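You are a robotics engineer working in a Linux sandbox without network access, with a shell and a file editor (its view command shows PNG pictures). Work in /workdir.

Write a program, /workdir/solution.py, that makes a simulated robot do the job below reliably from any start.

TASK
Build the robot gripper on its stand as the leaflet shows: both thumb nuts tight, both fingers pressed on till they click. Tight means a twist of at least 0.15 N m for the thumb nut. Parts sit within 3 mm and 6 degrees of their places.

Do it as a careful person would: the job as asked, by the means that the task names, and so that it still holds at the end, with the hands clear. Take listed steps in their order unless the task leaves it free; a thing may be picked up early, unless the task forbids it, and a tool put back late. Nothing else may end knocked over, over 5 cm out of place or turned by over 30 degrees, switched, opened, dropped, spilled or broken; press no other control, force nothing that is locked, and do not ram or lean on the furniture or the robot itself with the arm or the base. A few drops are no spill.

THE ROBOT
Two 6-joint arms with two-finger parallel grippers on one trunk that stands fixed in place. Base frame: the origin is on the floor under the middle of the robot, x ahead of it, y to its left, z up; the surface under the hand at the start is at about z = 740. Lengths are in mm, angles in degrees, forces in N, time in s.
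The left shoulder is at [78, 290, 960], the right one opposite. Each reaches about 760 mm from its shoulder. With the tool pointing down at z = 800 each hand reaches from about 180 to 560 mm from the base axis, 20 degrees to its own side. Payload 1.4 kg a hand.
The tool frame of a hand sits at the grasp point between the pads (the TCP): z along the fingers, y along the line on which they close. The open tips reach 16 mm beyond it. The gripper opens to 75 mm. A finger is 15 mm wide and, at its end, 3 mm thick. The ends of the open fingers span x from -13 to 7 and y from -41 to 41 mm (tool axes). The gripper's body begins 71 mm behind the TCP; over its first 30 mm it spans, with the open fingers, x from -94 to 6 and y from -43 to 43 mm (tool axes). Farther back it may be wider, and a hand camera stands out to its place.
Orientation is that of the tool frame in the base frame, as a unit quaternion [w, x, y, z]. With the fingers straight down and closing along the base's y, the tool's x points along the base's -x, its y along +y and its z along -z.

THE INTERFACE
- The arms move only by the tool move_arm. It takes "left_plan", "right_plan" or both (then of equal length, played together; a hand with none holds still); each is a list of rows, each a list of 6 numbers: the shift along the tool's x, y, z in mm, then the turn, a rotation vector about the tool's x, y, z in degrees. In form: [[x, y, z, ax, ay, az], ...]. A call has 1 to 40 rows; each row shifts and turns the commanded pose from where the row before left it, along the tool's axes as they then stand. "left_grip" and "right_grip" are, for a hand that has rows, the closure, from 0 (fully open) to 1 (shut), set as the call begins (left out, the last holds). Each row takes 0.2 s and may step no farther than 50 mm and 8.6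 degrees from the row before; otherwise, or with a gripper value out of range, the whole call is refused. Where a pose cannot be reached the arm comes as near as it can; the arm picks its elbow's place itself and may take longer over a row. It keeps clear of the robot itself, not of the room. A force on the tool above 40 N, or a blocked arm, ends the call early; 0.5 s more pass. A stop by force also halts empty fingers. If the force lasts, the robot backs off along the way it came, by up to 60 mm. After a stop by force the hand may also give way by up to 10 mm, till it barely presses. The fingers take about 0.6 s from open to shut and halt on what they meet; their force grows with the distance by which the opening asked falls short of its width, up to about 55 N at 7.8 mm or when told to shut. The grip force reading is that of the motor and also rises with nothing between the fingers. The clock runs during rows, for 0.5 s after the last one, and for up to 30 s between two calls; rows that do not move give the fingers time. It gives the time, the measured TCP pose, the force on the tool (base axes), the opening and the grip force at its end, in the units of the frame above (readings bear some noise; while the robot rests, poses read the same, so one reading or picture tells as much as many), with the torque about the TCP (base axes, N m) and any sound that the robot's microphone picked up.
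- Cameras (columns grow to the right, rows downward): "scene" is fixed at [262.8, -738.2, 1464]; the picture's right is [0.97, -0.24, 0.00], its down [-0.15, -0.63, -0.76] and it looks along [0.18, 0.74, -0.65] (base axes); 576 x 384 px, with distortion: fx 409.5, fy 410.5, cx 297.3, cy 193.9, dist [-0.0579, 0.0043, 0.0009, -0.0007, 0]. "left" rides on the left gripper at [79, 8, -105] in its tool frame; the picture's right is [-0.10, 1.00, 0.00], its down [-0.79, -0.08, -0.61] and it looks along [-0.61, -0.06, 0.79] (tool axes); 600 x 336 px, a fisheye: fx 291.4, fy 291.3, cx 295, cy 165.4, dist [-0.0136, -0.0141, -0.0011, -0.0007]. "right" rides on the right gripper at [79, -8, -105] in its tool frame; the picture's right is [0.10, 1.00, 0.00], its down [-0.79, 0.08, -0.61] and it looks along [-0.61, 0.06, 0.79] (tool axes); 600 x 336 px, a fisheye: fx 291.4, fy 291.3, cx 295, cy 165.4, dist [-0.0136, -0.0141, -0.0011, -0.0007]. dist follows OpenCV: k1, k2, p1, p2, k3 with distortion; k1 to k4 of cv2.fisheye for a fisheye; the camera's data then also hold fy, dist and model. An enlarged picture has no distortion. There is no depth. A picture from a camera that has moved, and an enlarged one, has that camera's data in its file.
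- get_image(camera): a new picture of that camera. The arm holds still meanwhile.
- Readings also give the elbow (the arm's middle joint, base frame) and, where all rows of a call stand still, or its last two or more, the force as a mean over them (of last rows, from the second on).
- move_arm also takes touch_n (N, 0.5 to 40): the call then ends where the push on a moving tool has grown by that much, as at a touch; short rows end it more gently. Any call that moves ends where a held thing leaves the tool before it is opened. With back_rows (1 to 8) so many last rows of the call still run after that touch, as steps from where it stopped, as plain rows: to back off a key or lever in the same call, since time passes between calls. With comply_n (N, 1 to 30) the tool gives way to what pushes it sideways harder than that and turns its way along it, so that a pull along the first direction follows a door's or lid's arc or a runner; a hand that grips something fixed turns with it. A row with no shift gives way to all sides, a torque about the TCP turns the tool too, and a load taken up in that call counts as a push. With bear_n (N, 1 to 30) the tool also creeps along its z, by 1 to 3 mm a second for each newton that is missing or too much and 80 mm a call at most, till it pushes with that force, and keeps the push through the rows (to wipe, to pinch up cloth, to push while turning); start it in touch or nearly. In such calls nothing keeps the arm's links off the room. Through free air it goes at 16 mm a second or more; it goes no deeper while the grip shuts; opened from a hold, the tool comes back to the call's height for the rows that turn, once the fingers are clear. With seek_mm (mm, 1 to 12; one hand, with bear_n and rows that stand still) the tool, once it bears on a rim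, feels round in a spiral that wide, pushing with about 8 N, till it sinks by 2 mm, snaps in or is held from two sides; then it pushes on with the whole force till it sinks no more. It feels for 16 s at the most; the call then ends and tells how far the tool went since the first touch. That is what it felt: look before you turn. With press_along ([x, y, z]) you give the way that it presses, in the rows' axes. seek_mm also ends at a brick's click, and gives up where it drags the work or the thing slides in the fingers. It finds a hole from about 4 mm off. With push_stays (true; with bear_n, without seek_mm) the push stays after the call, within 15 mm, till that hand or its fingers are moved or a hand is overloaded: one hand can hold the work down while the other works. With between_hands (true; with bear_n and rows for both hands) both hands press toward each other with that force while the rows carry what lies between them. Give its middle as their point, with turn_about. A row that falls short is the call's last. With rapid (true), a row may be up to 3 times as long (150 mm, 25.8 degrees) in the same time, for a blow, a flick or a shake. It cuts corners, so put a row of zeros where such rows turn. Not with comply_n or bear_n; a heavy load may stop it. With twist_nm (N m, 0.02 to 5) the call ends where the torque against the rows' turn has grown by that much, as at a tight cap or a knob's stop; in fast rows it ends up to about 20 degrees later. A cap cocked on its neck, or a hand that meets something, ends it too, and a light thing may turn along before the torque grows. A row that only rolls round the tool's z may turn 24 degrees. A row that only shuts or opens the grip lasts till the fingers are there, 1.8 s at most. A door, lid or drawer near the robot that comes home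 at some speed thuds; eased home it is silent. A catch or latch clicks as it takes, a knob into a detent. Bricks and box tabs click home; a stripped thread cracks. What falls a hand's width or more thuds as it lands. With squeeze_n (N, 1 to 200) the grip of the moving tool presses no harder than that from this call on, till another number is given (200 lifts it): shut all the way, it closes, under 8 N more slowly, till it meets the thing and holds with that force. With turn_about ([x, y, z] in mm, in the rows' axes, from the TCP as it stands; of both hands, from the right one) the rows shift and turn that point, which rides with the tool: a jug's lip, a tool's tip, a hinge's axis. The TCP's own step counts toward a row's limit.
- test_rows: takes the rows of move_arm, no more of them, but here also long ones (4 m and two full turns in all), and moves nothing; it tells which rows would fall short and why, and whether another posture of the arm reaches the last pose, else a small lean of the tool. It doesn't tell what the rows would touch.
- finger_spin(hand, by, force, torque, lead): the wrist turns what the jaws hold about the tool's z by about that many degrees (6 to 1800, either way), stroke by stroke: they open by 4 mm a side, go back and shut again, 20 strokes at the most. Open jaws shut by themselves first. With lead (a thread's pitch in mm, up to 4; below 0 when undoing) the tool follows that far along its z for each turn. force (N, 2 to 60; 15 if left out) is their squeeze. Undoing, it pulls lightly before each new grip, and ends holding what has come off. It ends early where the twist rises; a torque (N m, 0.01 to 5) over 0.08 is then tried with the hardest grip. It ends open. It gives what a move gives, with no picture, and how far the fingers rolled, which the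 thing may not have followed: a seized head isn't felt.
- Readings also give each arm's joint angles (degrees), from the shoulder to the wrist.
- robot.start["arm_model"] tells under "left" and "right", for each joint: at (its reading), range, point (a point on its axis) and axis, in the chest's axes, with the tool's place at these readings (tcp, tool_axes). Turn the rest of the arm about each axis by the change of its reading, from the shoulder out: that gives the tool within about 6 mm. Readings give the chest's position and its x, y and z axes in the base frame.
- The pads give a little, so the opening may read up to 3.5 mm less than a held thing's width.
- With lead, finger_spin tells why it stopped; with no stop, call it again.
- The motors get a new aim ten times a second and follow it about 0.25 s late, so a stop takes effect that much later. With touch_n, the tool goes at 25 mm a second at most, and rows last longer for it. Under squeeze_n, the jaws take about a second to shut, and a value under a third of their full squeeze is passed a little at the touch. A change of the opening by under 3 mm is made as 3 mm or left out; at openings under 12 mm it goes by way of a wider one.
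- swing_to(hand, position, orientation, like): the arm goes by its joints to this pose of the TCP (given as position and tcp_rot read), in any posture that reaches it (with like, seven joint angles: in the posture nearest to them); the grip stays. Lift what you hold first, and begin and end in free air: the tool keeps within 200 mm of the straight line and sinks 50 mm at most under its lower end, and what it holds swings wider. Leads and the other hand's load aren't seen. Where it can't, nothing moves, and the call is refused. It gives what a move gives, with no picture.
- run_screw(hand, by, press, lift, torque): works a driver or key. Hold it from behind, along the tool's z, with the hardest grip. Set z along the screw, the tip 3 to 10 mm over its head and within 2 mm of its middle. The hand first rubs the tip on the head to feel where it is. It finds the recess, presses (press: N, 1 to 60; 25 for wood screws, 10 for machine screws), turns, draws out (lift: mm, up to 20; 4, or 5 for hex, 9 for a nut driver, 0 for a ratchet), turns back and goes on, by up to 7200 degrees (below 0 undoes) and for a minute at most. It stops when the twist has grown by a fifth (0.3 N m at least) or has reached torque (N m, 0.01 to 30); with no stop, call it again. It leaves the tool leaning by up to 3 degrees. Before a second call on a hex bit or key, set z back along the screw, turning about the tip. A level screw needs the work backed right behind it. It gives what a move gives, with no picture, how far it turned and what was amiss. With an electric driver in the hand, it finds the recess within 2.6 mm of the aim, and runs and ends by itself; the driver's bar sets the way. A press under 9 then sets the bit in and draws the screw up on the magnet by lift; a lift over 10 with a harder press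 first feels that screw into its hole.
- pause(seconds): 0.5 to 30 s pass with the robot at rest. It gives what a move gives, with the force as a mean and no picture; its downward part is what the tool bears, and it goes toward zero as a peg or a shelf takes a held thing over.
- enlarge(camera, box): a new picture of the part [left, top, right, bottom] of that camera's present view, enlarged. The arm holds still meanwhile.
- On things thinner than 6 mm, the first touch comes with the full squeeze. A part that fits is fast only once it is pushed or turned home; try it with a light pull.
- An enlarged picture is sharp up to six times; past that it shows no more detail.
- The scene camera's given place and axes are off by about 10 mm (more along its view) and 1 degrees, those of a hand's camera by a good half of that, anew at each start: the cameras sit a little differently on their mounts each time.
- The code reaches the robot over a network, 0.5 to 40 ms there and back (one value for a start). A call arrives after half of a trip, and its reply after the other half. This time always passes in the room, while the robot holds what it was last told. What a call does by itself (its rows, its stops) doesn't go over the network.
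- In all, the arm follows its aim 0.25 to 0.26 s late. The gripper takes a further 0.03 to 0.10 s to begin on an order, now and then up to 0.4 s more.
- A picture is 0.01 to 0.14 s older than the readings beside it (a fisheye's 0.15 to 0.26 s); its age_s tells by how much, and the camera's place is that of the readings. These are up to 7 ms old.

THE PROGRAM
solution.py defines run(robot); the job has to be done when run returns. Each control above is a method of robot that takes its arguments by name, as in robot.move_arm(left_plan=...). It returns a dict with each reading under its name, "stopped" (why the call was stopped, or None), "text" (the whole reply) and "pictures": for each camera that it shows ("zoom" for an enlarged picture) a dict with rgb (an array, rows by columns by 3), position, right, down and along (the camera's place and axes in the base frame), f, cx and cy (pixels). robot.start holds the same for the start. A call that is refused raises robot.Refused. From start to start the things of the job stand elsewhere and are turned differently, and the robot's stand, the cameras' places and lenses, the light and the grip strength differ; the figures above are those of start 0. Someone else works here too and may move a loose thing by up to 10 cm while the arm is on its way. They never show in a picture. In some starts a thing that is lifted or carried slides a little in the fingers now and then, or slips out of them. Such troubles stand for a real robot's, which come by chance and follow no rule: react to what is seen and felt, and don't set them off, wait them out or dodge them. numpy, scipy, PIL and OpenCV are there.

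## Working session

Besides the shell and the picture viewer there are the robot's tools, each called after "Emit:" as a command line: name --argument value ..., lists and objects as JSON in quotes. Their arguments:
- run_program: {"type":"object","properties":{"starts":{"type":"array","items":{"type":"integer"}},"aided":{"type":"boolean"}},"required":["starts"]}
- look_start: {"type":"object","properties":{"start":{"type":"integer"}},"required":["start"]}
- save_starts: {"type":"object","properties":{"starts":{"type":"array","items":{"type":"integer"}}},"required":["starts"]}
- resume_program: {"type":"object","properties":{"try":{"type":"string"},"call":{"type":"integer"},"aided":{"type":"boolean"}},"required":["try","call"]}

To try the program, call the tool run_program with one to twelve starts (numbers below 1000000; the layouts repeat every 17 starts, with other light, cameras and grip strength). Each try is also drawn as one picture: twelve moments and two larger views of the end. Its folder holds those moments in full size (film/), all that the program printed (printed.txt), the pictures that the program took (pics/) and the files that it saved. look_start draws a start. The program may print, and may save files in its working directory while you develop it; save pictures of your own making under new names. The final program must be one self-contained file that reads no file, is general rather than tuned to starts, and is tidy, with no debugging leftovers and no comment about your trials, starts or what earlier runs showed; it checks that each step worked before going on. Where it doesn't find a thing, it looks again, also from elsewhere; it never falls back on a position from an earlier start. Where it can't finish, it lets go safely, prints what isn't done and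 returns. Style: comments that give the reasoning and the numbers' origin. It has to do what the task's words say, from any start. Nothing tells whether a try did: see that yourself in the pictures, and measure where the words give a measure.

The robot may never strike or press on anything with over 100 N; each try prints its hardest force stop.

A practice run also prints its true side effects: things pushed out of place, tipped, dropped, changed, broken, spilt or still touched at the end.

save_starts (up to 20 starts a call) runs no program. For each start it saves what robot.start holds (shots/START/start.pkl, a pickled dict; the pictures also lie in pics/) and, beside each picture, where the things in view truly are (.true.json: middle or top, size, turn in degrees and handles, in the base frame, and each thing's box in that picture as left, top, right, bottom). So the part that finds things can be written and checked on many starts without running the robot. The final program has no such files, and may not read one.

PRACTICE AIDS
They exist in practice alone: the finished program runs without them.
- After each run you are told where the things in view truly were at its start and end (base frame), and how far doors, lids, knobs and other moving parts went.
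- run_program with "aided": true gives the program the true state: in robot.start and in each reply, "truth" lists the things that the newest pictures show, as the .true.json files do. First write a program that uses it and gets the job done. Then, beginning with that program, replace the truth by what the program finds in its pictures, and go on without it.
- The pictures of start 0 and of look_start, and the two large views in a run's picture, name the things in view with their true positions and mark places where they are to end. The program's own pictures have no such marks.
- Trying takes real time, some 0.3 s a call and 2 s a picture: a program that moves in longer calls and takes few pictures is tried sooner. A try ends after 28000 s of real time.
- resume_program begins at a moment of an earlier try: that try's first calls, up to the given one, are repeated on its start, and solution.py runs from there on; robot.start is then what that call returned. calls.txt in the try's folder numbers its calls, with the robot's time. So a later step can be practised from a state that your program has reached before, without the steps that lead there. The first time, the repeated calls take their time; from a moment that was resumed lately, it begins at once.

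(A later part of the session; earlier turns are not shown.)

```bash
cd /workdir; cat src/j_work.py
```

```text
from i_grasp import *


# ----------------------------------------------------------------------------------------------
# Taking parts up and setting them down.
# ----------------------------------------------------------------------------------------------

SQUEEZE = 35  # N: holds the heaviest part at any lean, and is far from crushing any
SLIDES = np.array(list(product(np.arange(-21, 22, 1.5), [0], np.arange(-12, 25, 1.5))))  # as far as the jaws still hold
RIVAL_ODDS = 1.2  # the wrong way round gets a fifth of the right one's evidence, but for a pad up to all of it


class Handler(Planner):
    def __init__(self, robot):
        super().__init__(robot)
        self.last_seen = None  # where a part went missing
        self.fallen = set()  # the kinds of which one has gone missing, and may lie any way up since

    def locate(self, arm, thing, reach, spread, rivals=()):
        """Correct a part's pose by a close picture. Halts if the part is gone, or lies as a rival pose has it."""
        model, found = thing.model, []
        picture = arm.picture(thing.middle(), model.radius + reach + 6)
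        hiders, back, weight = self.hiders(picture, [thing]), inv(picture.pose), np.array(spread[:3]) ** -2.0
        for W in [thing.pose, *rivals]:
            middle = apply(back @ W, model.middle)
            change, _ = best_shift(picture, [(model, back @ W)], reach * picture.f / middle[2], hiders, coarse=4)
            # Of the places on that line of sight, take the one that the spread makes likeliest.
            ray, to_eye = (picture.pose[:3, :3] @ v for v in (apply(change, middle), -middle))
            slid = to_eye - ray * (ray @ (weight * to_eye)) / (ray @ (weight * ray))
            W, result = settle(picture, model, shift(*slid) @ W, hiders, spread, (14, 7, 3))
            found.append((*judge(picture, model, back @ W, hiders, result), W))
        k = np.argmax([f[0] / (RIVAL_ODDS if k else 1) for k, f in enumerate(found)])
        known, (_, likely, W) = [thing.pose, *rivals][k], found[k]
        LOG(' locate', k, [round(f[0]) for f in found], likely, delta_of(inv(known) @ W))  # dev
        KEEP('locate ' + thing.kind.name, picture, [(model, back @ W)] + hiders)  # dev
        if likely < (0.33 if model.radius > 60 else 0.2):  # a long part that has slid aside still matches in places
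            self.lose(thing, "the %s is not where it was")
        # The picture gives the part against the hand, so the arm is corrected rather than the table's height.
        arm.chain = arm.chain.moved(shift(0, 0, (apply(known, model.middle) - apply(W, model.middle))[2]))
        thing.pose = self.level(thing, known, W)
        if k:
            raise Halt("the %s lies the other way round" % thing.kind.name)

    def rivals(self, thing):
        """The poses that a part's own may be mistaken for: end for end. Only one that has fallen may be
        upside down or, if it is a pad, which is nearly as wide as it is long, turned by a quarter."""
        kind, found = thing.kind, []
        foot = apply(thing.pose, kind.model.skin())[:, 2].min()
        for angle, half in product(range(0, 360, 90 if kind is PAD else 180), (0, 180)):
            flipped = thing.pose[:3, :3] @ rot_z(half) @ rot_x(angle)
            rest = max(kind.rests, key=lambda rest: rest[2, :3] @ flipped[2])
            if rest[2, :3] @ flipped[2] > 0.97 and (angle + half > 0 if kind.period == 360 else angle and kind in self.fallen):
                W = pose(rot_z(heading(pose(flipped) @ inv(rest)))) @ rest
                found.append(shift(*(thing.middle() - apply(W, kind.model.middle))[:2], foot) @ W)
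        return found

    def grip(self, thing, h, site):
        """Shut the jaws on a part. It is looked at on the way down and again between the jaws, as it may have
        been moved. Gives its pose in the tool's frame in case the jaws have not squared it."""
        arm, true_hold, width = site.arm, site.holds.tools[h], site.holds.widths[h]
        part, tool, opening = site.choice(h)
        hold, closing = inv(thing.pose) @ tool, (inv(thing.pose) @ part @ true_hold)[:3, 1]
        self.travel(arm, arm.chain.joints(tool @ shift(0, 0, -STANDOFF)), opening, rest=0)
        arm.find_aim()
        self.locate(arm, thing, 10, [4, 4, 2, 0.7, 0.7, 5], self.rivals(thing))
        arm.glide(thing.pose @ hold, 16, rest=2)
        for attempt in range(3):
            if arm.lost_aim:
                raise Halt("the %s hand met something" % arm.side)
            self.locate(arm, thing, 5, [2, 2, 1.2, 0.5, 0.5, 3])
            now, goal = arm.tool(), thing.pose @ hold
            miss = delta_of(inv(now) @ goal)
            LOG(' at grip', miss)  # dev
            if miss[2] > 10:
                raise Halt("the %s hand has landed on something" % arm.side)
            if attempt == 2 or (np.abs(miss) < [2, 1.3, 2, 4, 6, 4]).all():
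                break
            arm.nudge(now[:3, 3], (miss.reshape(2, 3) @ now[:3, :3].T).ravel(), np.repeat([0.7, 2.0], 3))
        arm.wait(6, opening=0, squeeze_n=SQUEEZE)
        LOG(' shut', arm.width, width, arm.reply[arm.side + '_grasp_force'])  # dev
        if not width - 4.7 < arm.width < width + 2.3 + site.skewed[site.checked[h][0]] / 4:
            arm.wait(2, opening)
            self.lose(thing, "the jaws missed the %s, and may have upset it")
        # The jaws have centred the part, and squared it with their faces unless friction has kept it askew.
        askew = inv(arm.tool()) @ thing.pose
        square = about(PINCH, np.r_[0, 0, 0, np.degrees(np.cross(askew[:3, :3] @ closing, Y))]) @ askew
        square, askew = (shift(0, -apply(G @ hold, PINCH)[1], 0) @ G for G in (square, askew))
        arm.held, arm.span, self.fresh_grip = (thing, square), width, True
        return askew

    def fetch(self, thing, h, site):
        """Take a part up."""
        askew = self.grip(thing, h, site)
        self.lift(site.arm, 28)
        site.arm.forget_fix()
        self.weigh_up(site.arm, [askew] if site.skewed[site.checked[h][0]] else [])

    def lift(self, arm, height):
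        """Raise a hand straight up, as far toward a height as it can go."""
        for up in np.linspace(height, 0, 5)[:-1]:
            if arm.margin(arm.chain.joints(shift(0, 0, up) @ arm.tool())) > 1:
                return arm.glide(shift(0, 0, up) @ arm.tool(), 9, rest=2)

    def level(self, thing, known, W):
        """A measured pose, with the height and the lean of a known one. A round part that stands upright
        keeps its heading, too."""
        round_one = not thing.kind.period and abs(known[2, 2]) > 0.9
        level = pose(rot_z(0 if round_one else heading(W @ inv(known)))) @ known
        return shift(*(apply(W, thing.model.middle) - apply(level, thing.model.middle)) * [1, 1, 0]) @ level

    def nearest_turn(self, kind, A, B):
        """Of the turns that leave a part as it is, the one that brings B nearest to A."""
        M = A[:2, :3] @ B[:2, :3].T
        angle = np.degrees(np.arctan2(M[1, 0] - M[0, 1], M[0, 0] + M[1, 1]))
        return pose(rot_z(angle - wrap(angle, kind.period) if kind.period else angle))

    def weigh_up(self, arm, others=()):
        """Measure how a part sits in the jaws. It can have slid along them and swung about their axis."""
        self.check_hold(arm)
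        thing, G = arm.held
        model = thing.model
        picture = arm.picture(apply(arm.tool() @ G, model.middle), model.radius + 20)
        hiders, eye = self.hiders(picture, [thing]), inv(arm.mount())

        def fitted(guess):
            result = fit([(picture, model, hiders)], lambda v: [eye @ about(PINCH, v) @ guess], [1.3, 0.8, 1.3, 2, 2, 2])
            guess = about(PINCH, result.values) @ guess
            return (*judge(picture, model, eye @ guess, hiders, result), guess)

        near, far = [], []
        for guess in (G, *others):
            change, _ = best_shift(picture, [(model, eye @ guess)], 3 * picture.f / 140, hiders, coarse=4)
            moved = apply(inv(eye) @ change @ eye @ guess, model.middle) - apply(guess, model.middle)
            near += [fitted(guess), fitted(shift(*moved * [1, 0, 1]) @ guess)]
        for swing in range(-48, 49, 4):
            guess = about(PINCH, [0, 0, 0, 0, swing, 0]) @ G
            slide, score = best_slide(picture, model, eye @ guess, SLIDES @ eye[:3, :3].T, hiders)
            slide = slide @ eye[:3, :3]
            far.append((score, 1 + (norm(slide) / 30) ** 2 + (swing / 40) ** 2, shift(*slide) @ guess))
        far = [(odds, *fitted(guess)) for _, odds, guess in sorted(far, key=lambda f: -f[0] / f[1])[:4]]
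        # One view tells little about depth and swing, least of all of a pad, which shows only its outline.
        # So a part counts as slipped only if that explains the picture clearly better.
        evidence, likely, best = max(near, key=lambda f: f[0])
        slipped = [f for f in far if f[1] > f[0] * evidence and f[2] > likely * (1.35 if thing.kind is PAD else 1.1)]
        if slipped:
            _, _, likely, best = max(slipped, key=lambda f: f[1] / f[0])
        LOG(' in hand', likely, delta_of(shift(*-PINCH) @ best @ inv(G) @ shift(*PINCH)), arm.width, 'slipped' * bool(slipped))  # dev
        KEEP('hand ' + thing.kind.name, picture, [(model, eye @ best)] + hiders)  # dev
        if likely > 0.24:
            arm.held = thing, best

    def check_hold(self, arm):
        """Jaws that have shut further than the part's width allows have lost it."""
        if arm.width < arm.span - min(5, 0.85 * arm.span):
            thing, G = arm.held
            thing.pose, arm.held = arm.tool() @ G, None
            self.lose(thing, "the %s slipped from the jaws")

    def lose(self, thing, why):
        """Take a part off the map; it has to be looked for before the work goes on."""
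        self.things = [t for t in self.things if t is not thing]
        self.last_seen = thing.middle()
        self.fallen.add(thing.kind)
        raise Halt(why % thing.kind.name)

    def retreat(self, arm):
        """Draw an open hand away, upward or backward, whichever leaves more air."""
        start, ways = arm.tool(), []
        for share in (0.0, 0.5, 1.0):
            way = unit(share * -start[:3, 2] + (1 - share) * Z)
            for length in (60, 40, 20):
                line = [shift(*way * s) @ start for s in np.linspace(0, length, 6)[1:]]
                if arm.margin(arm.chain.joints(line[-1])) > 1:
                    gaps = [self.hand_gap(T, arm.width) for T in line]
                    ways.append((min(min(gaps), 5) + 0.05 * gaps[-1], line[-1]))
                    break
        if ways:
            arm.glide(max(ways, key=lambda w: w[0])[1], 14, rest=1)

    def set_down(self, arm, part, opening):
        """Put the part in hand on the table and let go."""
        thing = arm.held[0]
        self.travel(arm, arm.chain.joints(shift(0, 0, 28) @ part @ inv(arm.held[1])), rest=0)
        self.weigh_up(arm)
        tool = part @ inv(arm.held[1])
        tool = shift(0, 0, max(0.0, self.table + 1 - apply(tool, hand_corners(opening))[:, 2].min())) @ tool
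        # 2 mm more than the arm's model asks for makes sure that it touches; the arm gives way.
        arm.glide(shift(0, 0, -2) @ tool, 9, free=False)
        self.check_hold(arm)
        arm.relax()
        arm.wait(2, opening)
        arm.held, thing.pose = None, part
        self.retreat(arm)

    def put_away(self, arm):
        """Lower a part that fits no plan onto a free spot, as nearly at rest as the hand can get it.
        It settles as it will, so it has to be looked for afterwards."""
        (thing, G), opening, ways = arm.held, min(arm.span + 14, OPEN), []
        for spot, angle, slant in product(self.free_spots(thing), range(0, 360, 30), range(-60, 61, 10)):
            T = pose(rot_z(angle) @ rot_y(180 + slant))
            foot = apply(T @ G, thing.model.corners)[:, 2].min()
            fall = max(0.0, foot + 2.5 - apply(T, hand_corners(opening))[:, 2].min())
            T = shift(*spot - [*apply(T @ G, thing.model.middle)[:2], foot - fall]) @ T
            askew = min(norm(rest[2, :3] - (T @ G)[2, :3]) for rest in thing.kind.rests)
            if self.inland(apply(T @ G, thing.model.corners)).min() > 10:
                ways.append((6 * askew + fall / 4 + (slant / 45) ** 2 + norm(spot - arm.tool()[:3, 3]) / 300, T))
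        for _, T in sorted(ways, key=lambda way: way[0]):
            q = arm.chain.joints(np.array([T, shift(0, 0, 30) @ T]))
            if (arm.margin(q).min() > 5 and self.link_gap(arm, q[0]) > 8 and self.hand_gap(T, opening, floor=False) > 5
                    and self.part_gap(thing.model, T @ G, floor=False) > 8):
                self.set_down(arm, T @ G, opening)
                self.lose(thing, "the %s had to be put down")
        raise Stuck("there is no place to put the %s down" % thing.kind.name)


# ----------------------------------------------------------------------------------------------
# Fitting parts. The hand's own camera and the other hand's watch the part and its seat from two
# sides, which takes the arm's errors out and gives the depth that one camera lacks.
# ----------------------------------------------------------------------------------------------

GATE = 3.3, 6.5  # a part is lined up between these heights over its lead-in


class Fitter(Handler):
    pictures = ()  # the newest ones of the assembly

    def assembly(self, skip=()):
        return [t for t in self.things if (t.built or t is self.stand) and t not in skip]

    def sees(self, arm, point):
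        """Whether a point lies in the part of a camera's view that its jaws leave free."""
        x, y, z = apply(inv(arm.camera()), point)
        return abs(x) < 0.5 * z and -0.45 * z < y < 0.03 * z and z < 480

    def post_watcher(self, arm, tools, thing, part, anew=False):
        """Put the other hand where its camera sees a part at its rim, across the working camera's view;
        anew: from another side than it does now."""
        watcher = self.other(arm)
        foot = thing.model.skin()[thing.model.skin()[:, 2] < 10]
        marks = apply(part, foot[self.random.choice(len(foot), 40)])
        focus, busy = marks.mean(0), [arm.chain.joints(T) for T in tools]
        q, eyes = self.viewpoints(watcher, focus, (200, 460), (12, 50), aside=(-20, 20), above=(4, 22), count=8000)
        if self.sees(watcher, focus):
            q, eyes = np.vstack([q, watcher.joints()]), np.vstack([eyes, watcher.camera()[:3, 3]])
        across = unit(focus - eyes) @ unit(focus - (tools[0] @ arm.mount())[:3, 3])
        costs = 5 * across ** 2 + norm(focus - eyes) / 150 + 0.3 * self.effort(watcher, q)
        costs += 12 * anew * np.maximum(unit(focus - eyes) @ unit(focus - watcher.camera()[:3, 3]) - 0.6, 0)
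        hand = hand_model(round(arm.width))
        balls, radii = arm_balls(arm, busy[0])[np.r_[2:9, -2, -1], None], BALL_RADII[np.r_[2:9, -2, -1], None]

        def hidden(eye):
            rays = marks - eye
            share = np.clip(((balls - eye) * rays).sum(-1) / (rays * rays).sum(-1), 0, 1)
< truncated lines 254-313 >
... t in things}))
        return max(found, key=lambda f: f[0], default=(0, {}))[1]

    def refit(self, thing, group, centre, slip, guesses, to_beat=-1.0):
        """The fit for observe(), from the known poses or from guesses. It is adopted if its count of matched
        edge points beats a number. Gives that count, and the worst share of a part that is well in view."""
        arms, holder = [picture.arm for picture in self.pictures], self.holder(thing)
        start = {t: guesses.get(t, self.where(t)) for t in [thing] + group}
        steady = [t for t in self.assembly([thing]) if t.kind not in LOOSE]
        owners = list(product(range(len(arms)), [thing] + group[-1:] + steady))
        terms = [(self.pictures[k], t.model, self.hiders(self.pictures[k], [t])) for k, t in owners]
        stack = {t: s.nominal(self) for s, t in self.placed.items() if t.kind in STACKED}
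        # What may be off, and by about how much: each arm, the part, the loose parts under it, each stacked part.
        spread = [([0.7] * 3 + [0.1] * 3) if arm.fixed else ([2.5] * 3 + [0.4] * 3) for arm in arms]
        spread += [slip * np.array([1.5, 0.5, 1.5, 1, 2, 1] if holder else [1, 1, 1, 2, 2, 2]), [1.2, 0.6, 0.3, 2, 1, 1.5]]
        spread += [[0.4, 0.4, 0.3]] * len(stack)
        tool, n = holder and holder.tool(), len(arms)

        def changes(v):
            *fixes, own, lower = v[:6 * n + 12].reshape(-1, 6)
            fixes = [about(centre, six) for six in fixes]
            moved = {t: W @ pose(rot_z(a), (x, y, 0)) for (t, W), (x, y, a) in zip(stack.items(), v[6 * n + 12:].reshape(-1, 3))}
            moved.update({t: start[group[0]] @ delta(lower) @ inv(start[group[0]]) @ start[t] for t in group})
            if holder:
                moved[thing] = fixes[arms.index(holder)] @ tool @ about(PINCH, own) @ inv(tool) @ start[thing]
            else:
                moved[thing] = about(apply(start[thing], thing.model.middle), own) @ start[thing]
            return fixes, moved

        def places(v):
            fixes, moved = changes(v)
            backs = [inv(fix @ picture.pose) for fix, picture in zip(fixes, self.pictures)]
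            return [backs[k] @ moved.get(t, t.pose) for k, t in owners]

        result = fit(terms, places, np.concatenate(spread), (16, 8, 3), 6.0)
        own = [(count, share) for (_, t), count, share in zip(owners, result.counts, result.shares) if t in start]
        score = sum(count * share for count, share in own)
        LOG('  observe' if to_beat < 0 else '  resought %.0f/%.0f' % (score, to_beat), ['%s:%d/%.2f' % (t.kind.name[:4] if t.kind else 'stand', c, s) for (_, t), c, s in zip(owners, result.counts, result.shares) if c > 25], result.values[6 * n:6 * n + 6 + 6 * bool(group)].round(1), result.values[-3:].round(1))  # dev
        if score > to_beat:
            fixes, moved = changes(result.values)
            for k, picture in enumerate(self.pictures): KEEP('observe ' + thing.kind.name, picture, [(t.model, T) for (j, t), T in zip(owners, places(result.values)) if j == k] + self.hiders(picture, [t for _, t in owners]))  # dev
            for picture, arm, fix in zip(self.pictures, arms, fixes):
                arm.chain, arm.fixed = arm.chain.moved(fix), True
                picture.pose = arm.camera()
            for t, W in moved.items():
                t.pose = W
            if holder:
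                holder.held = thing, inv(holder.tool()) @ thing.pose
        return score, min([share for count, share in own if count > 40], default=1.0)

    def best_guess(self, thing, guesses):
        """Of some poses of a part, the one that the newest pictures bear out best after a fit, and how well."""
        terms = [(picture, thing.model, self.hiders(picture, [thing])) for picture in self.pictures]
        found = []
        for W in guesses:
            seen = lambda v: [inv(picture.pose) @ about(apply(W, thing.model.middle), v) @ W for picture in self.pictures]
            result = fit(terms, seen, [1.2, 1.2, 1.2, 2.5, 2.5, 2.5], (10, 5, 3))
            tinted = [likeness(picture, thing.model, T, hiders)[0] for (picture, _, hiders), T in zip(terms, seen(result.values))]
            score = np.dot(result.counts, np.multiply(result.shares, tinted)) / (sum(result.counts) + 10)
            found.append((self.pictures[0].pose @ seen(result.values)[0], score))
        LOG('  guesses', [f[1] for f in found])  # dev
        return max(enumerate(found), key=lambda f: f[1][1] * (1.15 if f[0] == 0 else 1))[1]

    def offset(self, thing, step):
        """The seat, turned as the part is, and the part's miss: shift of its foot and turn, in base axes."""
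        W, seat = self.where(thing), step.seat(self)
        seat = seat @ self.nearest_turn(thing.kind, inv(seat) @ W, np.eye(4))
        return seat, np.r_[W[:3, 3] - seat[:3, 3], turn_of(W[:3, :3] @ seat[:3, :3].T)]

    def line_up(self, arm, cameras, step, aside):
        """Bring the part in hand to the gate, shifted aside by a little. From there it is dipped in by the
        shoulder alone, as other joints would first have to cross their dead bands. The gate lies on the
        arc that passes through the middle of the lead-in, 1 mm under the rim."""
        thing = arm.held[0]
        length = max(np.abs(thing.model.corners[:, :2]).max(), 1)
        tolerance = np.array([0.4 * step.play] * 2 + [1.2] + [min(1.0, 35 / length)] * 2
                             + [np.degrees(0.4 * step.play / length) if thing.kind.period else 2])
        seen, nudges, entry = False, 0, step.rim - 1
        for attempt in range(24):
            seat, miss = self.offset(thing, step)
            point = seat[:3, 3] + miss[:3]
            arc = arm.chain.jacobian(arm.joints(), point)[:3, 1]
            miss[:3] -= aside + entry * seat[:3, 2] + arc / arc[2] * np.clip(miss[2] - entry, *GATE)
            LOG('  gate', miss)  # dev
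            if norm(miss[:3]) > 6 or norm(miss[3:]) > 5:
                arm.glide(about(point, -miss + [0, 0, 1.5, 0, 0, 0]) @ arm.tool(), 12, rest=1)
                arm.relax()
                seen = False
            elif not seen:
                self.observe(cameras, thing, step)
                seen = True
            elif (np.abs(miss) < (1.2 + 0.06 * attempt) * tolerance).all() or not arm.nudge(point, -miss, tolerance):
                if nudges < 1:
                    break
                seen, nudges = False, -2
            else:
                nudges += 1
            self.check_hold(arm)

    def dip(self, arm, step):
        """Lower the part in hand from the gate to just past its rim. Tells whether it went that far."""
        thing, q = arm.held[0], arm.joints()
        seat, miss = self.offset(thing, step)
        fall, height = arm.chain.jacobian(q, seat[:3, 3] + miss[:3])[2, 1], max(step.rim - 5.5, -2)
        arm.follow(q + np.outer([0.4, 0.7, 1], [0, (height - miss[2]) / fall, 0, 0, 0, 0]), free=False)
        self.check_hold(arm)
        LOG('  dip to', height, self.offset(thing, step)[1], arm.force)  # dev
        return self.offset(thing, step)[1][2] < height + 3

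    def wriggle(self, arm, step):
        """Rubber sticks on a bevel under a straight push, and slides once it is rubbed. So keep the push up and
        roll the hand to and fro, but only till the part has passed its rim. Tells whether it has."""
        aim, passed = arm.aim, False
        for roll in np.outer([6, -6, 8, -8, 5, -5], np.eye(6)[5]):
            if not passed and arm.margin(arm.joints() + 1.3 * roll) > 0:
                if not arm.send([aim + roll] * 2):
                    return False
                passed = self.offset(arm.held[0], step)[1][2] < step.rim - 2.8
                LOG('  wriggle', roll[5], self.offset(arm.held[0], step)[1][2])  # dev
        return arm.send([aim] * 2) and passed

    def sink(self, arm, step, height):
        """Lower the part in hand straight toward a height over its seat. Gives the height that it reached."""
        thing = arm.held[0]
        arm.follow(arm.straight(self.offset(thing, step)[0] @ shift(0, 0, height) @ inv(arm.held[1])), free=False)
        self.check_hold(arm)
        LOG('  sink to', height, self.offset(thing, step)[1], arm.force)  # dev
        return self.offset(thing, step)[1][2]

    def press(self, arm, cameras, step):
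        """Push the part in hand home: a finger till it snaps, any other part till it is down."""
        thing, seat = arm.held[0], step.seat(self)
        point = apply(seat, step.socket)
        for force in (14, 20, 26, 32) if step.click else (6, 12):
            if arm.snapped if step.click else self.offset(thing, step)[1][2] < 1.0:
                break
            arm.wait(1, squeeze_n=200)
            arm.push(point, -force * Z)
            arm.relax(2)
            self.check_hold(arm)
            self.observe(cameras, thing, step)
            LOG('  pressed', force, arm.snapped, self.offset(thing, step)[1])  # dev
            if arm.lost_aim:
                arm.find_aim()

    def slide(self, step, finger):
        """How far a finger, and with it its rack, lies from its place along the rack's channel, as a shift."""
        along = self.stand.pose[:3, 0]
        return along * (along @ (apply(self.where(finger), step.socket) - apply(step.nominal(self), step.socket)))

    def slide_back(self, arm, cameras, step):
        """A rack slides easily in its channel. Move it back to its place by the finger in hand."""
        thing = arm.held[0]
        for excess in (1.1, 1.4, 1.8, 2.2):  # the play between the parts takes up some of each move
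            miss = self.slide(step, thing)
            LOG('  rack off by', miss)  # dev
            if norm(miss) < 1.0:
                break
            before = self.where(thing)
            arm.glide(shift(*-miss * min(excess, 1 + 2 / norm(miss))) @ arm.tool(), 3, free=False)
            arm.relax()
            for lower in self.under(step):
                lower.pose = shift(*unit(miss) * (unit(miss) @ (self.where(thing) - before)[:3, 3])) @ lower.pose
            self.observe(cameras, thing, step)

    def insert(self, arm, cameras, step, drop, tries):
        """Line the part in hand up and lower it, till it has passed its rim. Gives the least height reached.
        It goes down in stages, as the arm presses the harder the farther its aim lies beyond a stop."""
        thing, aside, lowest = arm.held[0], np.zeros(3), np.inf
        for _ in range(tries):
            self.line_up(arm, cameras, step, aside)
            stages = sorted({max(drop - 2, step.rim - 11), drop - 2}, reverse=True)
            for stage in stages if self.dip(arm, step) or thing.kind not in CAPS or self.wriggle(arm, step) else ():
                if self.sink(arm, step, stage) > stage + 3.5:
                    break
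            self.observe(cameras, thing, step)
            seat, miss = self.offset(thing, step)
            LOG(' down', miss)  # dev
            lowest = min(lowest, miss[2])
            if lowest < step.past(drop):
                return lowest
            # Where it has stuck tells on which side it caught.
            aside = np.clip(aside - 0.4 * (miss[:3] - miss[2] * seat[:3, 2]) * [1, 1, 0], -0.6, 0.6)
            arm.find_aim()
            self.lift(arm, step.rim + 5 - miss[2])
        self.lift(arm, 8)
        return lowest

    def fit_part(self, arm, step, part, opening):
        """Put the part in hand into its seat, let go, and see whether it sits."""
        thing = arm.held[0]
        over = lambda height: shift(0, 0, height) @ part @ inv(arm.held[1])
        watch = lambda anew=False: self.post_watcher(arm, [over(step.rim + 3), over(step.clear + 6)], thing,
                                                     shift(0, 0, step.rim + 3) @ part, anew)
        watcher = watch()
        self.travel(arm, arm.chain.joints(over(step.clear + 6)), rest=0)
        cameras = [arm] + (watcher if watcher and self.sees(watcher[0], part[:3, 3]) else watch())
        arm.find_aim()
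        self.weigh_up(arm)
        self.observe([arm], thing, step, 1.5)
        arm.snapped, drop = False, step.drop(inv(arm.held[1]), arm.span)
        lowest = self.insert(arm, cameras, step, drop, 3)
        if lowest >= step.past(drop):
            cameras = [arm] + watch(anew=True)
            lowest = min(lowest, self.insert(arm, cameras, step, drop, 4))
        if lowest >= step.past(drop):
            if thing.kind is PAD and PAD in self.fallen and lowest > step.rim - 1.3:
                # Its ends look much alike, and this one doesn't even go over the finger's bevel.
                arm.held = thing, arm.held[1] @ about(PAD.model.middle, np.r_[0, 0, 0, 180 * X])
            raise Halt("the %s won't go in" % thing.kind.name)
        if drop == 0:
            self.press(arm, cameras, step)
        if step.click:
            if not arm.snapped and not self.holds_fast(arm, cameras, step):
                raise Halt("the finger hasn't clicked")
            self.slide_back(arm, cameras, step)
        arm.relax()
        arm.wait(2, opening)
        seat, miss = self.offset(thing, step)
        arm.held, thing.pose = None, shift(*miss[:2], 0) @ seat
        self.retreat(arm)
        self.check_seat(cameras, thing, step, miss[2])

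    def holds_fast(self, arm, cameras, step):
        """Try a light pull on the part in hand."""
        arm.push(apply(step.seat(self), step.socket), 4 * Z)
        arm.relax(2)
        self.observe(cameras, arm.held[0], step)
        return self.offset(arm.held[0], step)[1][2] < 0.8

    def check_seat(self, cameras, thing, step, height, least=0.12):
        """See whether a part that was let go at a height has got to its seat. If it hasn't by a second
        look from elsewhere either, it counts as loose again."""
        start = thing.pose
        # The task allows 3 mm and 6 degrees; two cameras measure to about 0.5 mm and 1 degree.
        for second, limit in enumerate((2.2, 2.5)):
            if second:
                thing.pose = start
                cameras = self.watch_with_both(thing)
            self.observe(cameras, thing, step, 1.5)
            thing.pose, score = self.best_guess(thing, [shift(0, 0, up) @ thing.pose for up in np.arange(0, max(height, 0) + 1.5, 3)])
            seat, miss = self.offset(thing, step)
            LOG('SEATED', thing.kind.name, miss, score)  # dev
            if score >= least and norm(miss[:3]) < limit + (len(cameras) < 2) and norm(miss[3:]) < 5.5:
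                thing.built, self.placed[step] = True, thing
                # Whichever of its equal turns it has, the next part goes on as the leaflet shows.
                thing.pose = shift(*miss[:2], 0) @ (step.seat(self) if thing.kind.period else seat) @ pose(rot_z(miss[5]))
                return
        if score < least:
            self.lose(thing, "the %s is not to be seen in its seat")
        raise Halt("the %s doesn't sit right" % thing.kind.name)
```

```bash
cd /workdir; sed -n 250,318p src/j_work.py
```

```text
        def hidden(eye):
            rays = marks - eye
            share = np.clip(((balls - eye) * rays).sum(-1) / (rays * rays).sum(-1), 0, 1)
            lost = (norm(eye + share[..., None] * rays - balls) < radii).any(0)
            lost |= hand.hit(apply(inv(tools[0]), eye), rays @ tools[0][:3, :3])[0] < 0.99
            return (lost | self.hidden(eye, marks)).mean()

        apart = np.min([self.arms_gap(watcher, q, b) for b in busy], 0) > 40
        apart &= (watcher.chain.tool(q)[:, 2, :3] @ hand_corners(OPEN).T).min(1) + watcher.chain.tool(q)[:, 2, 3] > self.table + 45
        picks = np.flatnonzero(apart)[np.argsort(costs[apart])[:200]]
        costs = np.array([costs[k] + 6 * hidden(eyes[k]) for k in picks])
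        watcher.forget_fix()
        found = self.go_first(watcher, q[picks], costs)
        LOG(' watcher', found, len(q), len(picks), norm(focus - watcher.camera()[:3, 3]), hidden(watcher.camera()[:3, 3]), unit(focus - watcher.camera()[:3, 3]) @ unit(focus - (tools[0] @ arm.mount())[:3, 3]))  # dev
        return [watcher] if found else []

    def watch_with_both(self, thing, below=0):
        """Point both cameras at a part of the assembly, or at a spot below it, from different sides."""
        target = thing.middle() - below * Z
        first, second = sorted(self.arms, key=lambda arm: norm(target - arm.chain.foot))
        first.forget_fix()
        if not self.look_at(first, target, 60, (230, 330), (25, 55)):
            raise Halt("no view of the %s" % thing.kind.name)
        return [first] + self.post_watcher(first, [first.tool()], thing, shift(0, 0, -below) @ thing.pose)

    def under(self, step):
        """The parts that rock and slide together under a step's part, from the lowest up."""
        return self.under(step.on) + [self.placed[step.on]] if step.on and step.on.kind in LOOSE else []

    def observe(self, arms, thing, step, slip=1.0, margin=12):
        """Fit the assembly and a part to a picture from each of the arms. This corrects the arms for the
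        time being, the part's pose (in the jaws, if it is held), and that of the loose parts under it.
        slip scales how far the part may have moved."""
        rim, group = apply(step.seat(self), [0, 0, step.rim]), self.under(step)
        reach = np.vstack([apply(self.where(thing), thing.model.corners), rim - 15, rim + 15]
                          + [t.middle() for t in group[1:]])
        centre = (reach.min(0) + reach.max(0)) / 2
        self.pictures = [arm.picture(centre, norm(reach - centre).max() + margin) for arm in arms]
        for picture in self.pictures:
            if not picture.arm.fixed:
                back = inv(picture.pose)
                solids = [(t.model, back @ t.pose) for t in self.assembly([thing])]
                change, _ = best_shift(picture, solids, 7 * picture.f / norm(apply(back, centre)),
                                       self.hiders(picture, self.assembly([thing])), coarse=4)
                picture.arm.chain = picture.arm.chain.moved(shift(*centre - apply(picture.pose @ change @ back, centre)))
                picture.pose = picture.arm.camera()
        guesses = self.seek(group + [thing], 5, [2, 0, -2, -4]) if group and thing.built else {}
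        score, weakest = self.refit(thing, group, centre, slip, guesses)
        if weakest < 0.4:
            self.refit(thing, group, centre, slip, {**self.seek([thing], 12, [0]), **self.seek(group, 5, [0, -4, 4, -8, 8])}, 1.1 * score)

    def where(self, thing):
        holder = self.holder(thing)
        return holder.tool() @ holder.held[1] if holder else thing.pose

    def seek(self, things, reach, leans):
        """New poses for things that have moved together by more than a fit can follow: up to reach mm,
        after a lean about the first one's x axis."""
        views, found = [(picture, self.hiders(picture, things)) for picture in self.pictures], []
        for angle in leans if things else ():
            rock = self.where(things[0]) @ pose(rot_x(angle)) @ inv(self.where(things[0]))
            moved, score = best_place(views, [(t.model, rock @ self.where(t)) for t in things], reach)
            found.append((score, {t: shift(*moved) @ rock @ self.where(t) for t in things}))
        return max(found, key=lambda f: f[0], default=(0, {}))[1]

    def refit(self, thing, group, centre, slip, guesses, to_beat=-1.0):
        """The fit for observe(), from the known poses or from guesses. It is adopted if its count of matched
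        edge points beats a number. Gives that count, and the worst share of a part that is well in view."""
```

```bash
cd /workdir; cat src/h_find.py
```

```text
from g_look import *


# ----------------------------------------------------------------------------------------------
# Finding the parts: blobs that nothing known accounts for are tried against the kit's shapes.
# ----------------------------------------------------------------------------------------------

EASEL_MODEL = Model([EASEL])
# Right shapes score about 0.45 to 0.9 and wrong ones up to 0.55: a middling score needs a second view.
LIKELY, SURE = 0.36, 0.62


def disc(radius):
    return cv2.getStructuringElement(cv2.MORPH_ELLIPSE, (2 * int(radius) + 1,) * 2)


def silhouette(picture, solids, grow=0):
    """The pixels that (model, pose in the camera) pairs cover, grown by so many pixels."""
    mask = np.zeros(picture.rgb.shape[:2], np.uint8)
    for model, T in solids:
        for piece in model.pieces:
            seen = apply(T, piece.corners)
            if seen[:, 2].max() > 20:
                seen[:, 2] = np.maximum(seen[:, 2], 20)
                cv2.fillConvexPoly(mask, cv2.convexHull(picture.pixels(seen).round().astype(np.int32)), 1)
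    return cv2.dilate(mask, disc(grow)) > 0


def settle(picture, model, W, hiders, spread, reaches=(9, 5, 3)):
    """Fit a model that stands near W (base frame); spread is about its middle, in base axes."""
    middle, back = apply(W, model.middle), inv(picture.pose)
    moved = lambda v: about(middle, v) @ W
    result = fit([(picture, model, hiders)], lambda v: [back @ moved(v)], spread, reaches=reaches)
    return moved(result.values), result


def likeness(picture, model, T, hiders):
    """The share of a model's visible pixels that have the tint they should, and the share that is visible."""
    corners = picture.pixels(apply(T, model.corners))
    pixels = np.stack(np.meshgrid(*np.linspace(corners.min(0), corners.max(0), 26).T), -1).reshape(-1, 2)
    back = inv(T)
    depth, piece = model.hit(back[:3, 3], picture.rays(pixels) @ back[:3, :3].T)
    pixels, depth, piece = pixels[piece >= 0], depth[piece >= 0], piece[piece >= 0]
    seen = picture.holds(pixels)
    for other, where in hiders:
        back = inv(where)
        seen &= other.hit(back[:3, 3], picture.rays(pixels) @ back[:3, :3].T)[0] > depth
    if not seen.any():
        return 0.0, 0.0
    right = [max(picture.tints[model.pieces[k].tint][v, u], 0.7 * picture.tints["glare"][v, u])
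             for (u, v), k in zip(pixels[seen].astype(int), piece[seen])]
    return float(np.mean(right)), float(seen.mean())


def judge(picture, model, T, hiders, result):
    """For a fitted pose: its evidence, by which it compares with other poses of the same part, and its
    likelihood. A fifth of the edge points meet an edge by chance."""
    tinted = likeness(picture, model, T, hiders)[0]
    return result.counts[0] * (result.share - 0.2) * tinted, result.share * tinted


class Finder(Sight):
    def __init__(self, robot):
        super().__init__(robot)
        self.easel = None
        self.front = 0.0  # up to this y in the stand's frame there is surely table

    def inland(self, points):
        """How far points lie behind the table's near edge, at the least."""
        return apply(inv(self.stand.pose), points)[:, 1] - self.front

    def within_reach(self, place):
        """Whether a place lies on the open table, and near enough for a stretched arm."""
        return (abs(place[1]) < 660 and min(norm((place - arm.chain.foot)[:2]) for arm in self.arms) < 740
                and min(wall.depth(place[None])[0] for wall in self.walls) > 0)

    def missing(self):
        return [kind for kind in KINDS if sum(t.kind is kind for t in self.things) < kind.count]

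    def loose(self, kind):
        return [t for t in self.standing() if t.kind is kind and not t.built]

    def hiders(self, picture, skip=()):
        """All that is known to stand in a picture, the hands' loads included."""
        back = inv(picture.pose)
        solids = [picture.hand] + [(t.model, back @ t.pose) for t in self.standing(skip)]
        solids += [(a.held[0].model, back @ a.tool() @ a.held[1]) for a in self.arms if a.held and a.held[0] not in skip]
        solids += [(hand_model(round(a.width, 1)), back @ a.tool()) for a in self.arms if a is not picture.arm]
        cone = np.arctan(norm(picture.size / 2 + np.abs(picture.centre - picture.size / 2)) / picture.f)
        middles = [(apply(T, model.middle), model.radius) for model, T in solids]
        return [solid for solid, (m, r) in zip(solids, middles)
                if norm(m) < r or np.arccos(m[2] / norm(m)) - np.arcsin(r / norm(m)) < cone]

    # The leaflet -----------------------------------------------------------------------------

    def set_easel(self, T, spare=0.0):
        """Keep clear of the easel, of spare mm to both its sides, and of the room's wall behind it."""
        wide = EASEL.corners + np.sign(EASEL.corners) * [spare, 0, 0]
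        self.walls[1:] = [Hull(apply(T, wide)), Hull(apply(T, block(900, (200, 700), (0, 600)).corners))]

    def find_easel(self, pictures):
        """The card has a white margin; beside it and before it lies the darker table."""
        across, up = np.linspace(-205, 205, 30), np.linspace(8, 110, 8)
        inside = np.vstack([np.c_[across, np.full(30, 2.0), np.full(30, 6.5)]]
                           + [np.c_[np.full(8, x), up / 2, 3 + up * 0.866] for x in (-206, 206)])
        outside = np.vstack([inside[:30] * [1, 0, 0] - [0, 5, 0], inside[30:] * [216 / 206, 1, 1]])
        grid = np.stack(np.meshgrid(np.arange(-120, 121, 5), np.arange(110, 260, 4), np.arange(-9, 9.1, 1.2)), -1).reshape(-1, 3)
        places = self.stand.pose @ poses(spin(2, grid[:, 2]), grid * [1, 1, 0])
        score = np.zeros(len(grid))
        for picture in pictures:
            T = inv(picture.pose) @ places
            white = np.where(silhouette(picture, self.hiders(picture), 4), 0, picture.tints["white"] - 0.5)
            for points, sign in ((inside, 1), (outside, -1)):
                seen = np.swapaxes(T[:, :3, :3] @ points.T + T[:, :3, 3:], 1, 2)
                score += sign * sample(white.astype(np.float32), picture.pixels(seen)).sum(1)
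        if score.max() < 12:
            return False
        self.easel = places[score.argmax()]
        self.set_easel(self.easel, 5)
        return True

    # Loose things ----------------------------------------------------------------------------

    def table_in(self, picture):
        """The pixels that show the table top: the hull of its grey, less the easel."""
        cells = np.stack(np.meshgrid(*(np.arange(0, n, 4) for n in picture.size)), -1)
        u, v, _ = np.moveaxis(apply(inv(self.stand.pose), on_plane(picture, cells, self.table)), -1, 0)
        grey = picture.tints["table"][::4, ::4] & (np.abs(u) < 700) & (v > -330) & (v < 420)
        grey = cv2.erode(grey.astype(np.uint8), disc(2))
        mask = np.zeros(picture.rgb.shape[:2], np.uint8)
        if grey.any():
            hand = silhouette(picture, [picture.hand])[::4, ::4] & (cv2.dilate(grey, disc(40)) > 0)
            cv2.fillConvexPoly(mask, cv2.convexHull(cells[(grey > 0) | hand].astype(np.int32)), 1)
        if self.easel is not None:
            mask[silhouette(picture, [(EASEL_MODEL, inv(picture.pose) @ self.easel)], 8)] = 0
        return cv2.erode(mask, disc(4)) > 0

    def blobs(self, picture, key, area):
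        """Patches of a key tint, or of edges, that no known thing covers: (mask, middle) each, big ones first."""
        scale = picture.f / norm(on_plane(picture, picture.centre, self.table) - picture.pose[:3, 3])  # pixels a mm
        if key == "grey":
            dx, dy = picture.slopes
            mask = cv2.blur((dx * dx + dy * dy).sum(-1), (3, 3)) > 4.5 ** 2
        else:
            mask = cv2.morphologyEx(picture.tints[key].astype(np.uint8), cv2.MORPH_OPEN, disc(2)) > 0
        mask &= area & ~silhouette(picture, self.hiders(picture), 3.5 * scale)
        mask = cv2.morphologyEx(mask.astype(np.uint8), cv2.MORPH_CLOSE, disc(4 * scale))
        count, labels, boxes, _ = cv2.connectedComponentsWithStats(mask)
        return [(labels == k, boxes[k, :2] + boxes[k, 2:4] / 2, boxes[k, 2:4]) for k in 1 + np.argsort(-boxes[1:, 4])
                if boxes[k, 4] > 90 * scale ** 2 and boxes[k, 2:4].min() > 7 * scale]

    def lay(self, picture, model, W, pixel):
        """A pose over the table's origin, moved along the table until the model's middle lies at a pixel."""
        middle = apply(W, model.middle)
        return shift(*(on_plane(picture, pixel, self.table + middle[2]) - middle)) @ W

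    def match(self, picture, blob, kind, rests, hiders):
        """The best (score, likelihood, pose) of a kind for a blob, over its rests and headings."""
        mask, middle, size = blob
        model, back = kind.model, inv(picture.pose)
        radius = picture.f * model.radius / norm(on_plane(picture, middle, self.table) - picture.pose[:3, 3])
        if size.max() < (1.0 if kind.key == "grey" else 0.6) * radius:
            return 0.0, 0.0, None
        reach = min(0.35 * radius + 0.5 * abs(norm(size) - 2 * radius) + 6, 90)
        coarse = 3 if radius < 70 else 5
        slid = []
        for rest in rests:
            period = 360.0 if abs(rest[2, 2]) < 0.99 else kind.pattern if kind.period or kind.pattern < 360 else 1.0
            for angle in np.linspace(0, period, int(np.radians(period) * radius / (2.6 * coarse)) + 1, endpoint=False):
                W = pose(rot_z(angle)) @ rest
                T = back @ self.lay(picture, model, W, middle)
                change, score = best_shift(picture, [(model, T)], reach, coarse=coarse)
                slid.append((score, rest, self.lay(picture, model, W, picture.pixels(apply(change @ T, model.middle)))))
        best = 0.0, 0.0, None
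        for _, rest, W in sorted(slid, key=lambda s: -s[0])[:4]:
            W, result = settle(picture, model, W, hiders, [4, 4, 1.2, 0.6, 0.6, 6])
            tinted, visible = likeness(picture, model, back @ W, hiders)
            covered = (mask & silhouette(picture, [(model, back @ W)], 3 + 0.04 * radius)).sum() / mask.sum()
            likely = result.share * tinted * min(1.0, visible / 0.75) * min(1.0, covered / 0.8)
            if likely * (1 + covered) > best[0]:
                level = pose(rot_z(heading(W @ inv(rest)))) @ rest
                best = likely * (1 + covered), likely, self.lay(picture, model, level, picture.pixels(apply(back @ W, model.middle)))
        return best

    def recheck(self, picture, thing):
        """How well a picture bears out a thing within 6 mm of its known place, and its pose by that
        picture; None if the picture doesn't show that place well."""
        hiders, T = self.hiders(picture, [thing]), inv(picture.pose) @ thing.pose
        if not picture.holds(picture.pixels(apply(T, thing.model.corners)), 10).all():
            return None
        if likeness(picture, thing.model, T, hiders)[1] < 0.8:
            return None
        middle = apply(T, thing.model.middle)
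        change, _ = best_shift(picture, [(thing.model, T)], 6 * picture.f / middle[2], hiders)
        slid = on_plane(picture, picture.pixels(apply(change, middle)), thing.middle()[2]) - thing.middle()
        W, result = settle(picture, thing.model, shift(*slid) @ thing.pose, hiders, [3, 3, 0.8, 0.4, 0.4, 4])
        return result.share * likeness(picture, thing.model, inv(picture.pose) @ W, hiders)[0], W

    def review(self, picture, wanted, skip=()):
        """Bring the known things up to date with a picture. What was in doubt, or is not where it
        was, has to be found anew. Gives the places of the blobs that are left unexplained. wanted: kinds
        with the ways they may lie, or None for whatever is missing, any way up."""
        doubted = []
        for thing in self.standing(skip):
            if not thing.built and thing.model is not REST and thing is not self.stand:
                seen = self.recheck(picture, thing)
                if seen and (thing.likely < SURE and thing.model not in HOLDER_SET or seen[0] < 0.22):
                    doubted.append(thing)
                    doubted += [t for t in self.things if t.model is REST and norm(t.middle() - thing.middle()) < 25]
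                elif seen and seen[0] > LIKELY and thing.likely < SURE:
                    thing.likely = 1 - (1 - thing.likely) * (1 - seen[0])
        self.things = [t for t in self.things if t not in doubted]
        LOG('review', doubted)  # dev
        if not wanted:
            known = [t.model for t in self.things]
            wanted = [(kind, rests) for kind, rests in ANY_WAY
                      if all(known.count(model) < (member.count if member else 1) for member, model, _ in kind.members)]
        area, left = self.table_in(picture), []
        rim = ~cv2.erode((area & ~silhouette(picture, [picture.hand])).astype(np.uint8), disc(8), borderValue=0).astype(bool)
        for key in ("orange", "brass", "blue", "wood", "black", "green", "grey"):
            for blob in self.blobs(picture, key, area)[:8]:
                hiders = self.hiders(picture)
                if silhouette(picture, hiders)[blob[0]].mean() > 0.5:
                    continue
                found = [self.match(picture, blob, kind, rests, hiders) + (kind,) for kind, rests in wanted if kind.key == key]
                _, likely, W, kind = max(found, key=lambda f: f[0], default=(0, 0, None, None))
                LOG('  blob', key, on_plane(picture, blob[1], 750)[:2].round(), [(f[3].name, round(f[1], 2)) for f in found if f[1] > 0.2])  # dev
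                if likely > LIKELY and self.within_reach(W[:3, 3]):
                    # A blob that runs out of view may be a corner of something bigger.
                    self.enter(kind, W, likely * (0.85 if rim[blob[0]].any() else 1), doubted)
                elif not rim[blob[0]].any():
                    left.append(on_plane(picture, blob[1], self.table + 10))
        return left

    def enter(self, kind, W, likely, doubted):
        """Note a find, unless it overlaps something more likely. One too many of a kind puts the others in doubt."""
        for member, model, offset in kind.members:
            new = Thing(member, W @ offset, model, likely)
            for old in doubted:
                if old.model is model and norm(old.middle() - new.middle()) < 12:
                    new.likely = 1 - (1 - likely) * (1 - old.likely)
            clashes = [t for t in self.standing() if norm(t.middle() - new.middle()) < t.model.radius + model.radius
                       and (t.model is model or not any({t.model, model} <= s for s in (HOLDER_SET, REST_SET)))
                       and least_depth(bulk_of(t.model).depth, model, inv(t.pose) @ new.pose) < -2]
            if all(t.likely < new.likely for t in clashes):
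                self.things = [t for t in self.things if t not in clashes]
                alike = [t for t in self.standing() if t.model is model and not t.built]
                if sum(t.model is model for t in self.things) >= (member.count if member else 1):
                    for thing in alike if new.likely >= SURE else ():
                        thing.likely = min(thing.likely, 0.5)
                    new.likely = min(new.likely, 0.6)
                self.things.append(new)

    def scan(self, place, wanted, radius=150, turn_taken=0):
        """Look at a place on the table with the arm that has the easier way there, or on odd turns
        with the other one; gives what review() does."""
        arms = sorted((a for a in self.arms if not a.held), key=lambda a: norm(place - a.chain.foot))
        if turn_taken % 2 and norm(place - arms[-1].chain.foot) < 650:
            arms.reverse()
        distance = (330, 420) if radius > 100 else (220, 340)
        for arm in arms:
            picture = self.look_at(arm, place, radius, distance, (35, 60) if turn_taken else (45, 80))
            if picture:
                return self.review(picture, wanted)
        return []

    def survey(self, places, wanted, needed=KINDS):
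        """Look over places until nothing that is needed is missing, and again at all that is in doubt."""
        places, odd, looks = list(places), [], []
        looked = lambda place: sum(norm(place - p) < 35 for p in looks)
        for _ in range(90):
            lacking = any(kind in needed for kind in self.missing())
            doubts = [t.middle() for t in self.standing() if t.likely < SURE and t.kind and looked(t.middle()) < 3]
            odd = [p for p in odd if looked(p) < 2 and all(norm(t.middle() - p) > 0.8 * t.model.radius for t in self.things)]
            if lacking and places:
                odd += self.scan(places.pop(0), wanted)
            elif doubts or (lacking and odd):
                place = min(doubts or odd, key=lambda p: min(norm(p - a.tool()[:3, 3]) for a in self.arms))
                odd += self.scan(place, wanted, 100, looked(place))
                looks.append(place)
            else:
                break
        for kind in KINDS:
            alike = sorted((t for t in self.things if t.kind is kind), key=lambda t: -t.likely - t.built)
            self.things = [t for t in self.things if t not in alike[kind.count:]]
        for thing in self.things:
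            thing.likely = max(thing.likely, SURE)
        return not any(kind in needed for kind in self.missing())

    def tiles(self, offset=0.0):
        """Places about 190 mm apart that cover the table but for the leaflet, in the order of a sweep by each arm."""
        sweep = [(280, 100), (280, 310), (280, 520), (460, 520), (640, 500), (640, 300), (460, 310), (460, 100), (640, 95)]
        places = [np.array([x + offset, side * (y - offset), self.table]) for side in (1, -1) for x, y in sweep]
        return [p for p in places if self.walls[1].depth(p + [0, 0, 5]) > -20]

    def find_all(self):
        """Find the stand, the arms' errors, the leaflet's easel and the whole kit."""
        self.find_stand()
        self.set_easel(self.stand.pose @ shift(15, 135, 0), 90)  # wherever it may stand
        self.calibrate()
        for attempt in range(3):
            corners = [apply(self.stand.pose, [u, 190, 20]) for u in (-210, 210)]
            pictures = [self.look_at(arm, p, 170, (340, 450), (30, 55)) for arm, p in zip(self.arms, corners)]
            if self.find_easel([p for p in pictures if p]):
                break
        if not self.survey(self.tiles(), LAID_OUT):
            self.survey(self.tiles(70), None)
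        # The table's edge runs along the stand, and the whole kit is laid out behind it.
        self.front += min(self.inland(apply(t.pose, t.model.corners)).min() for t in self.things)
```

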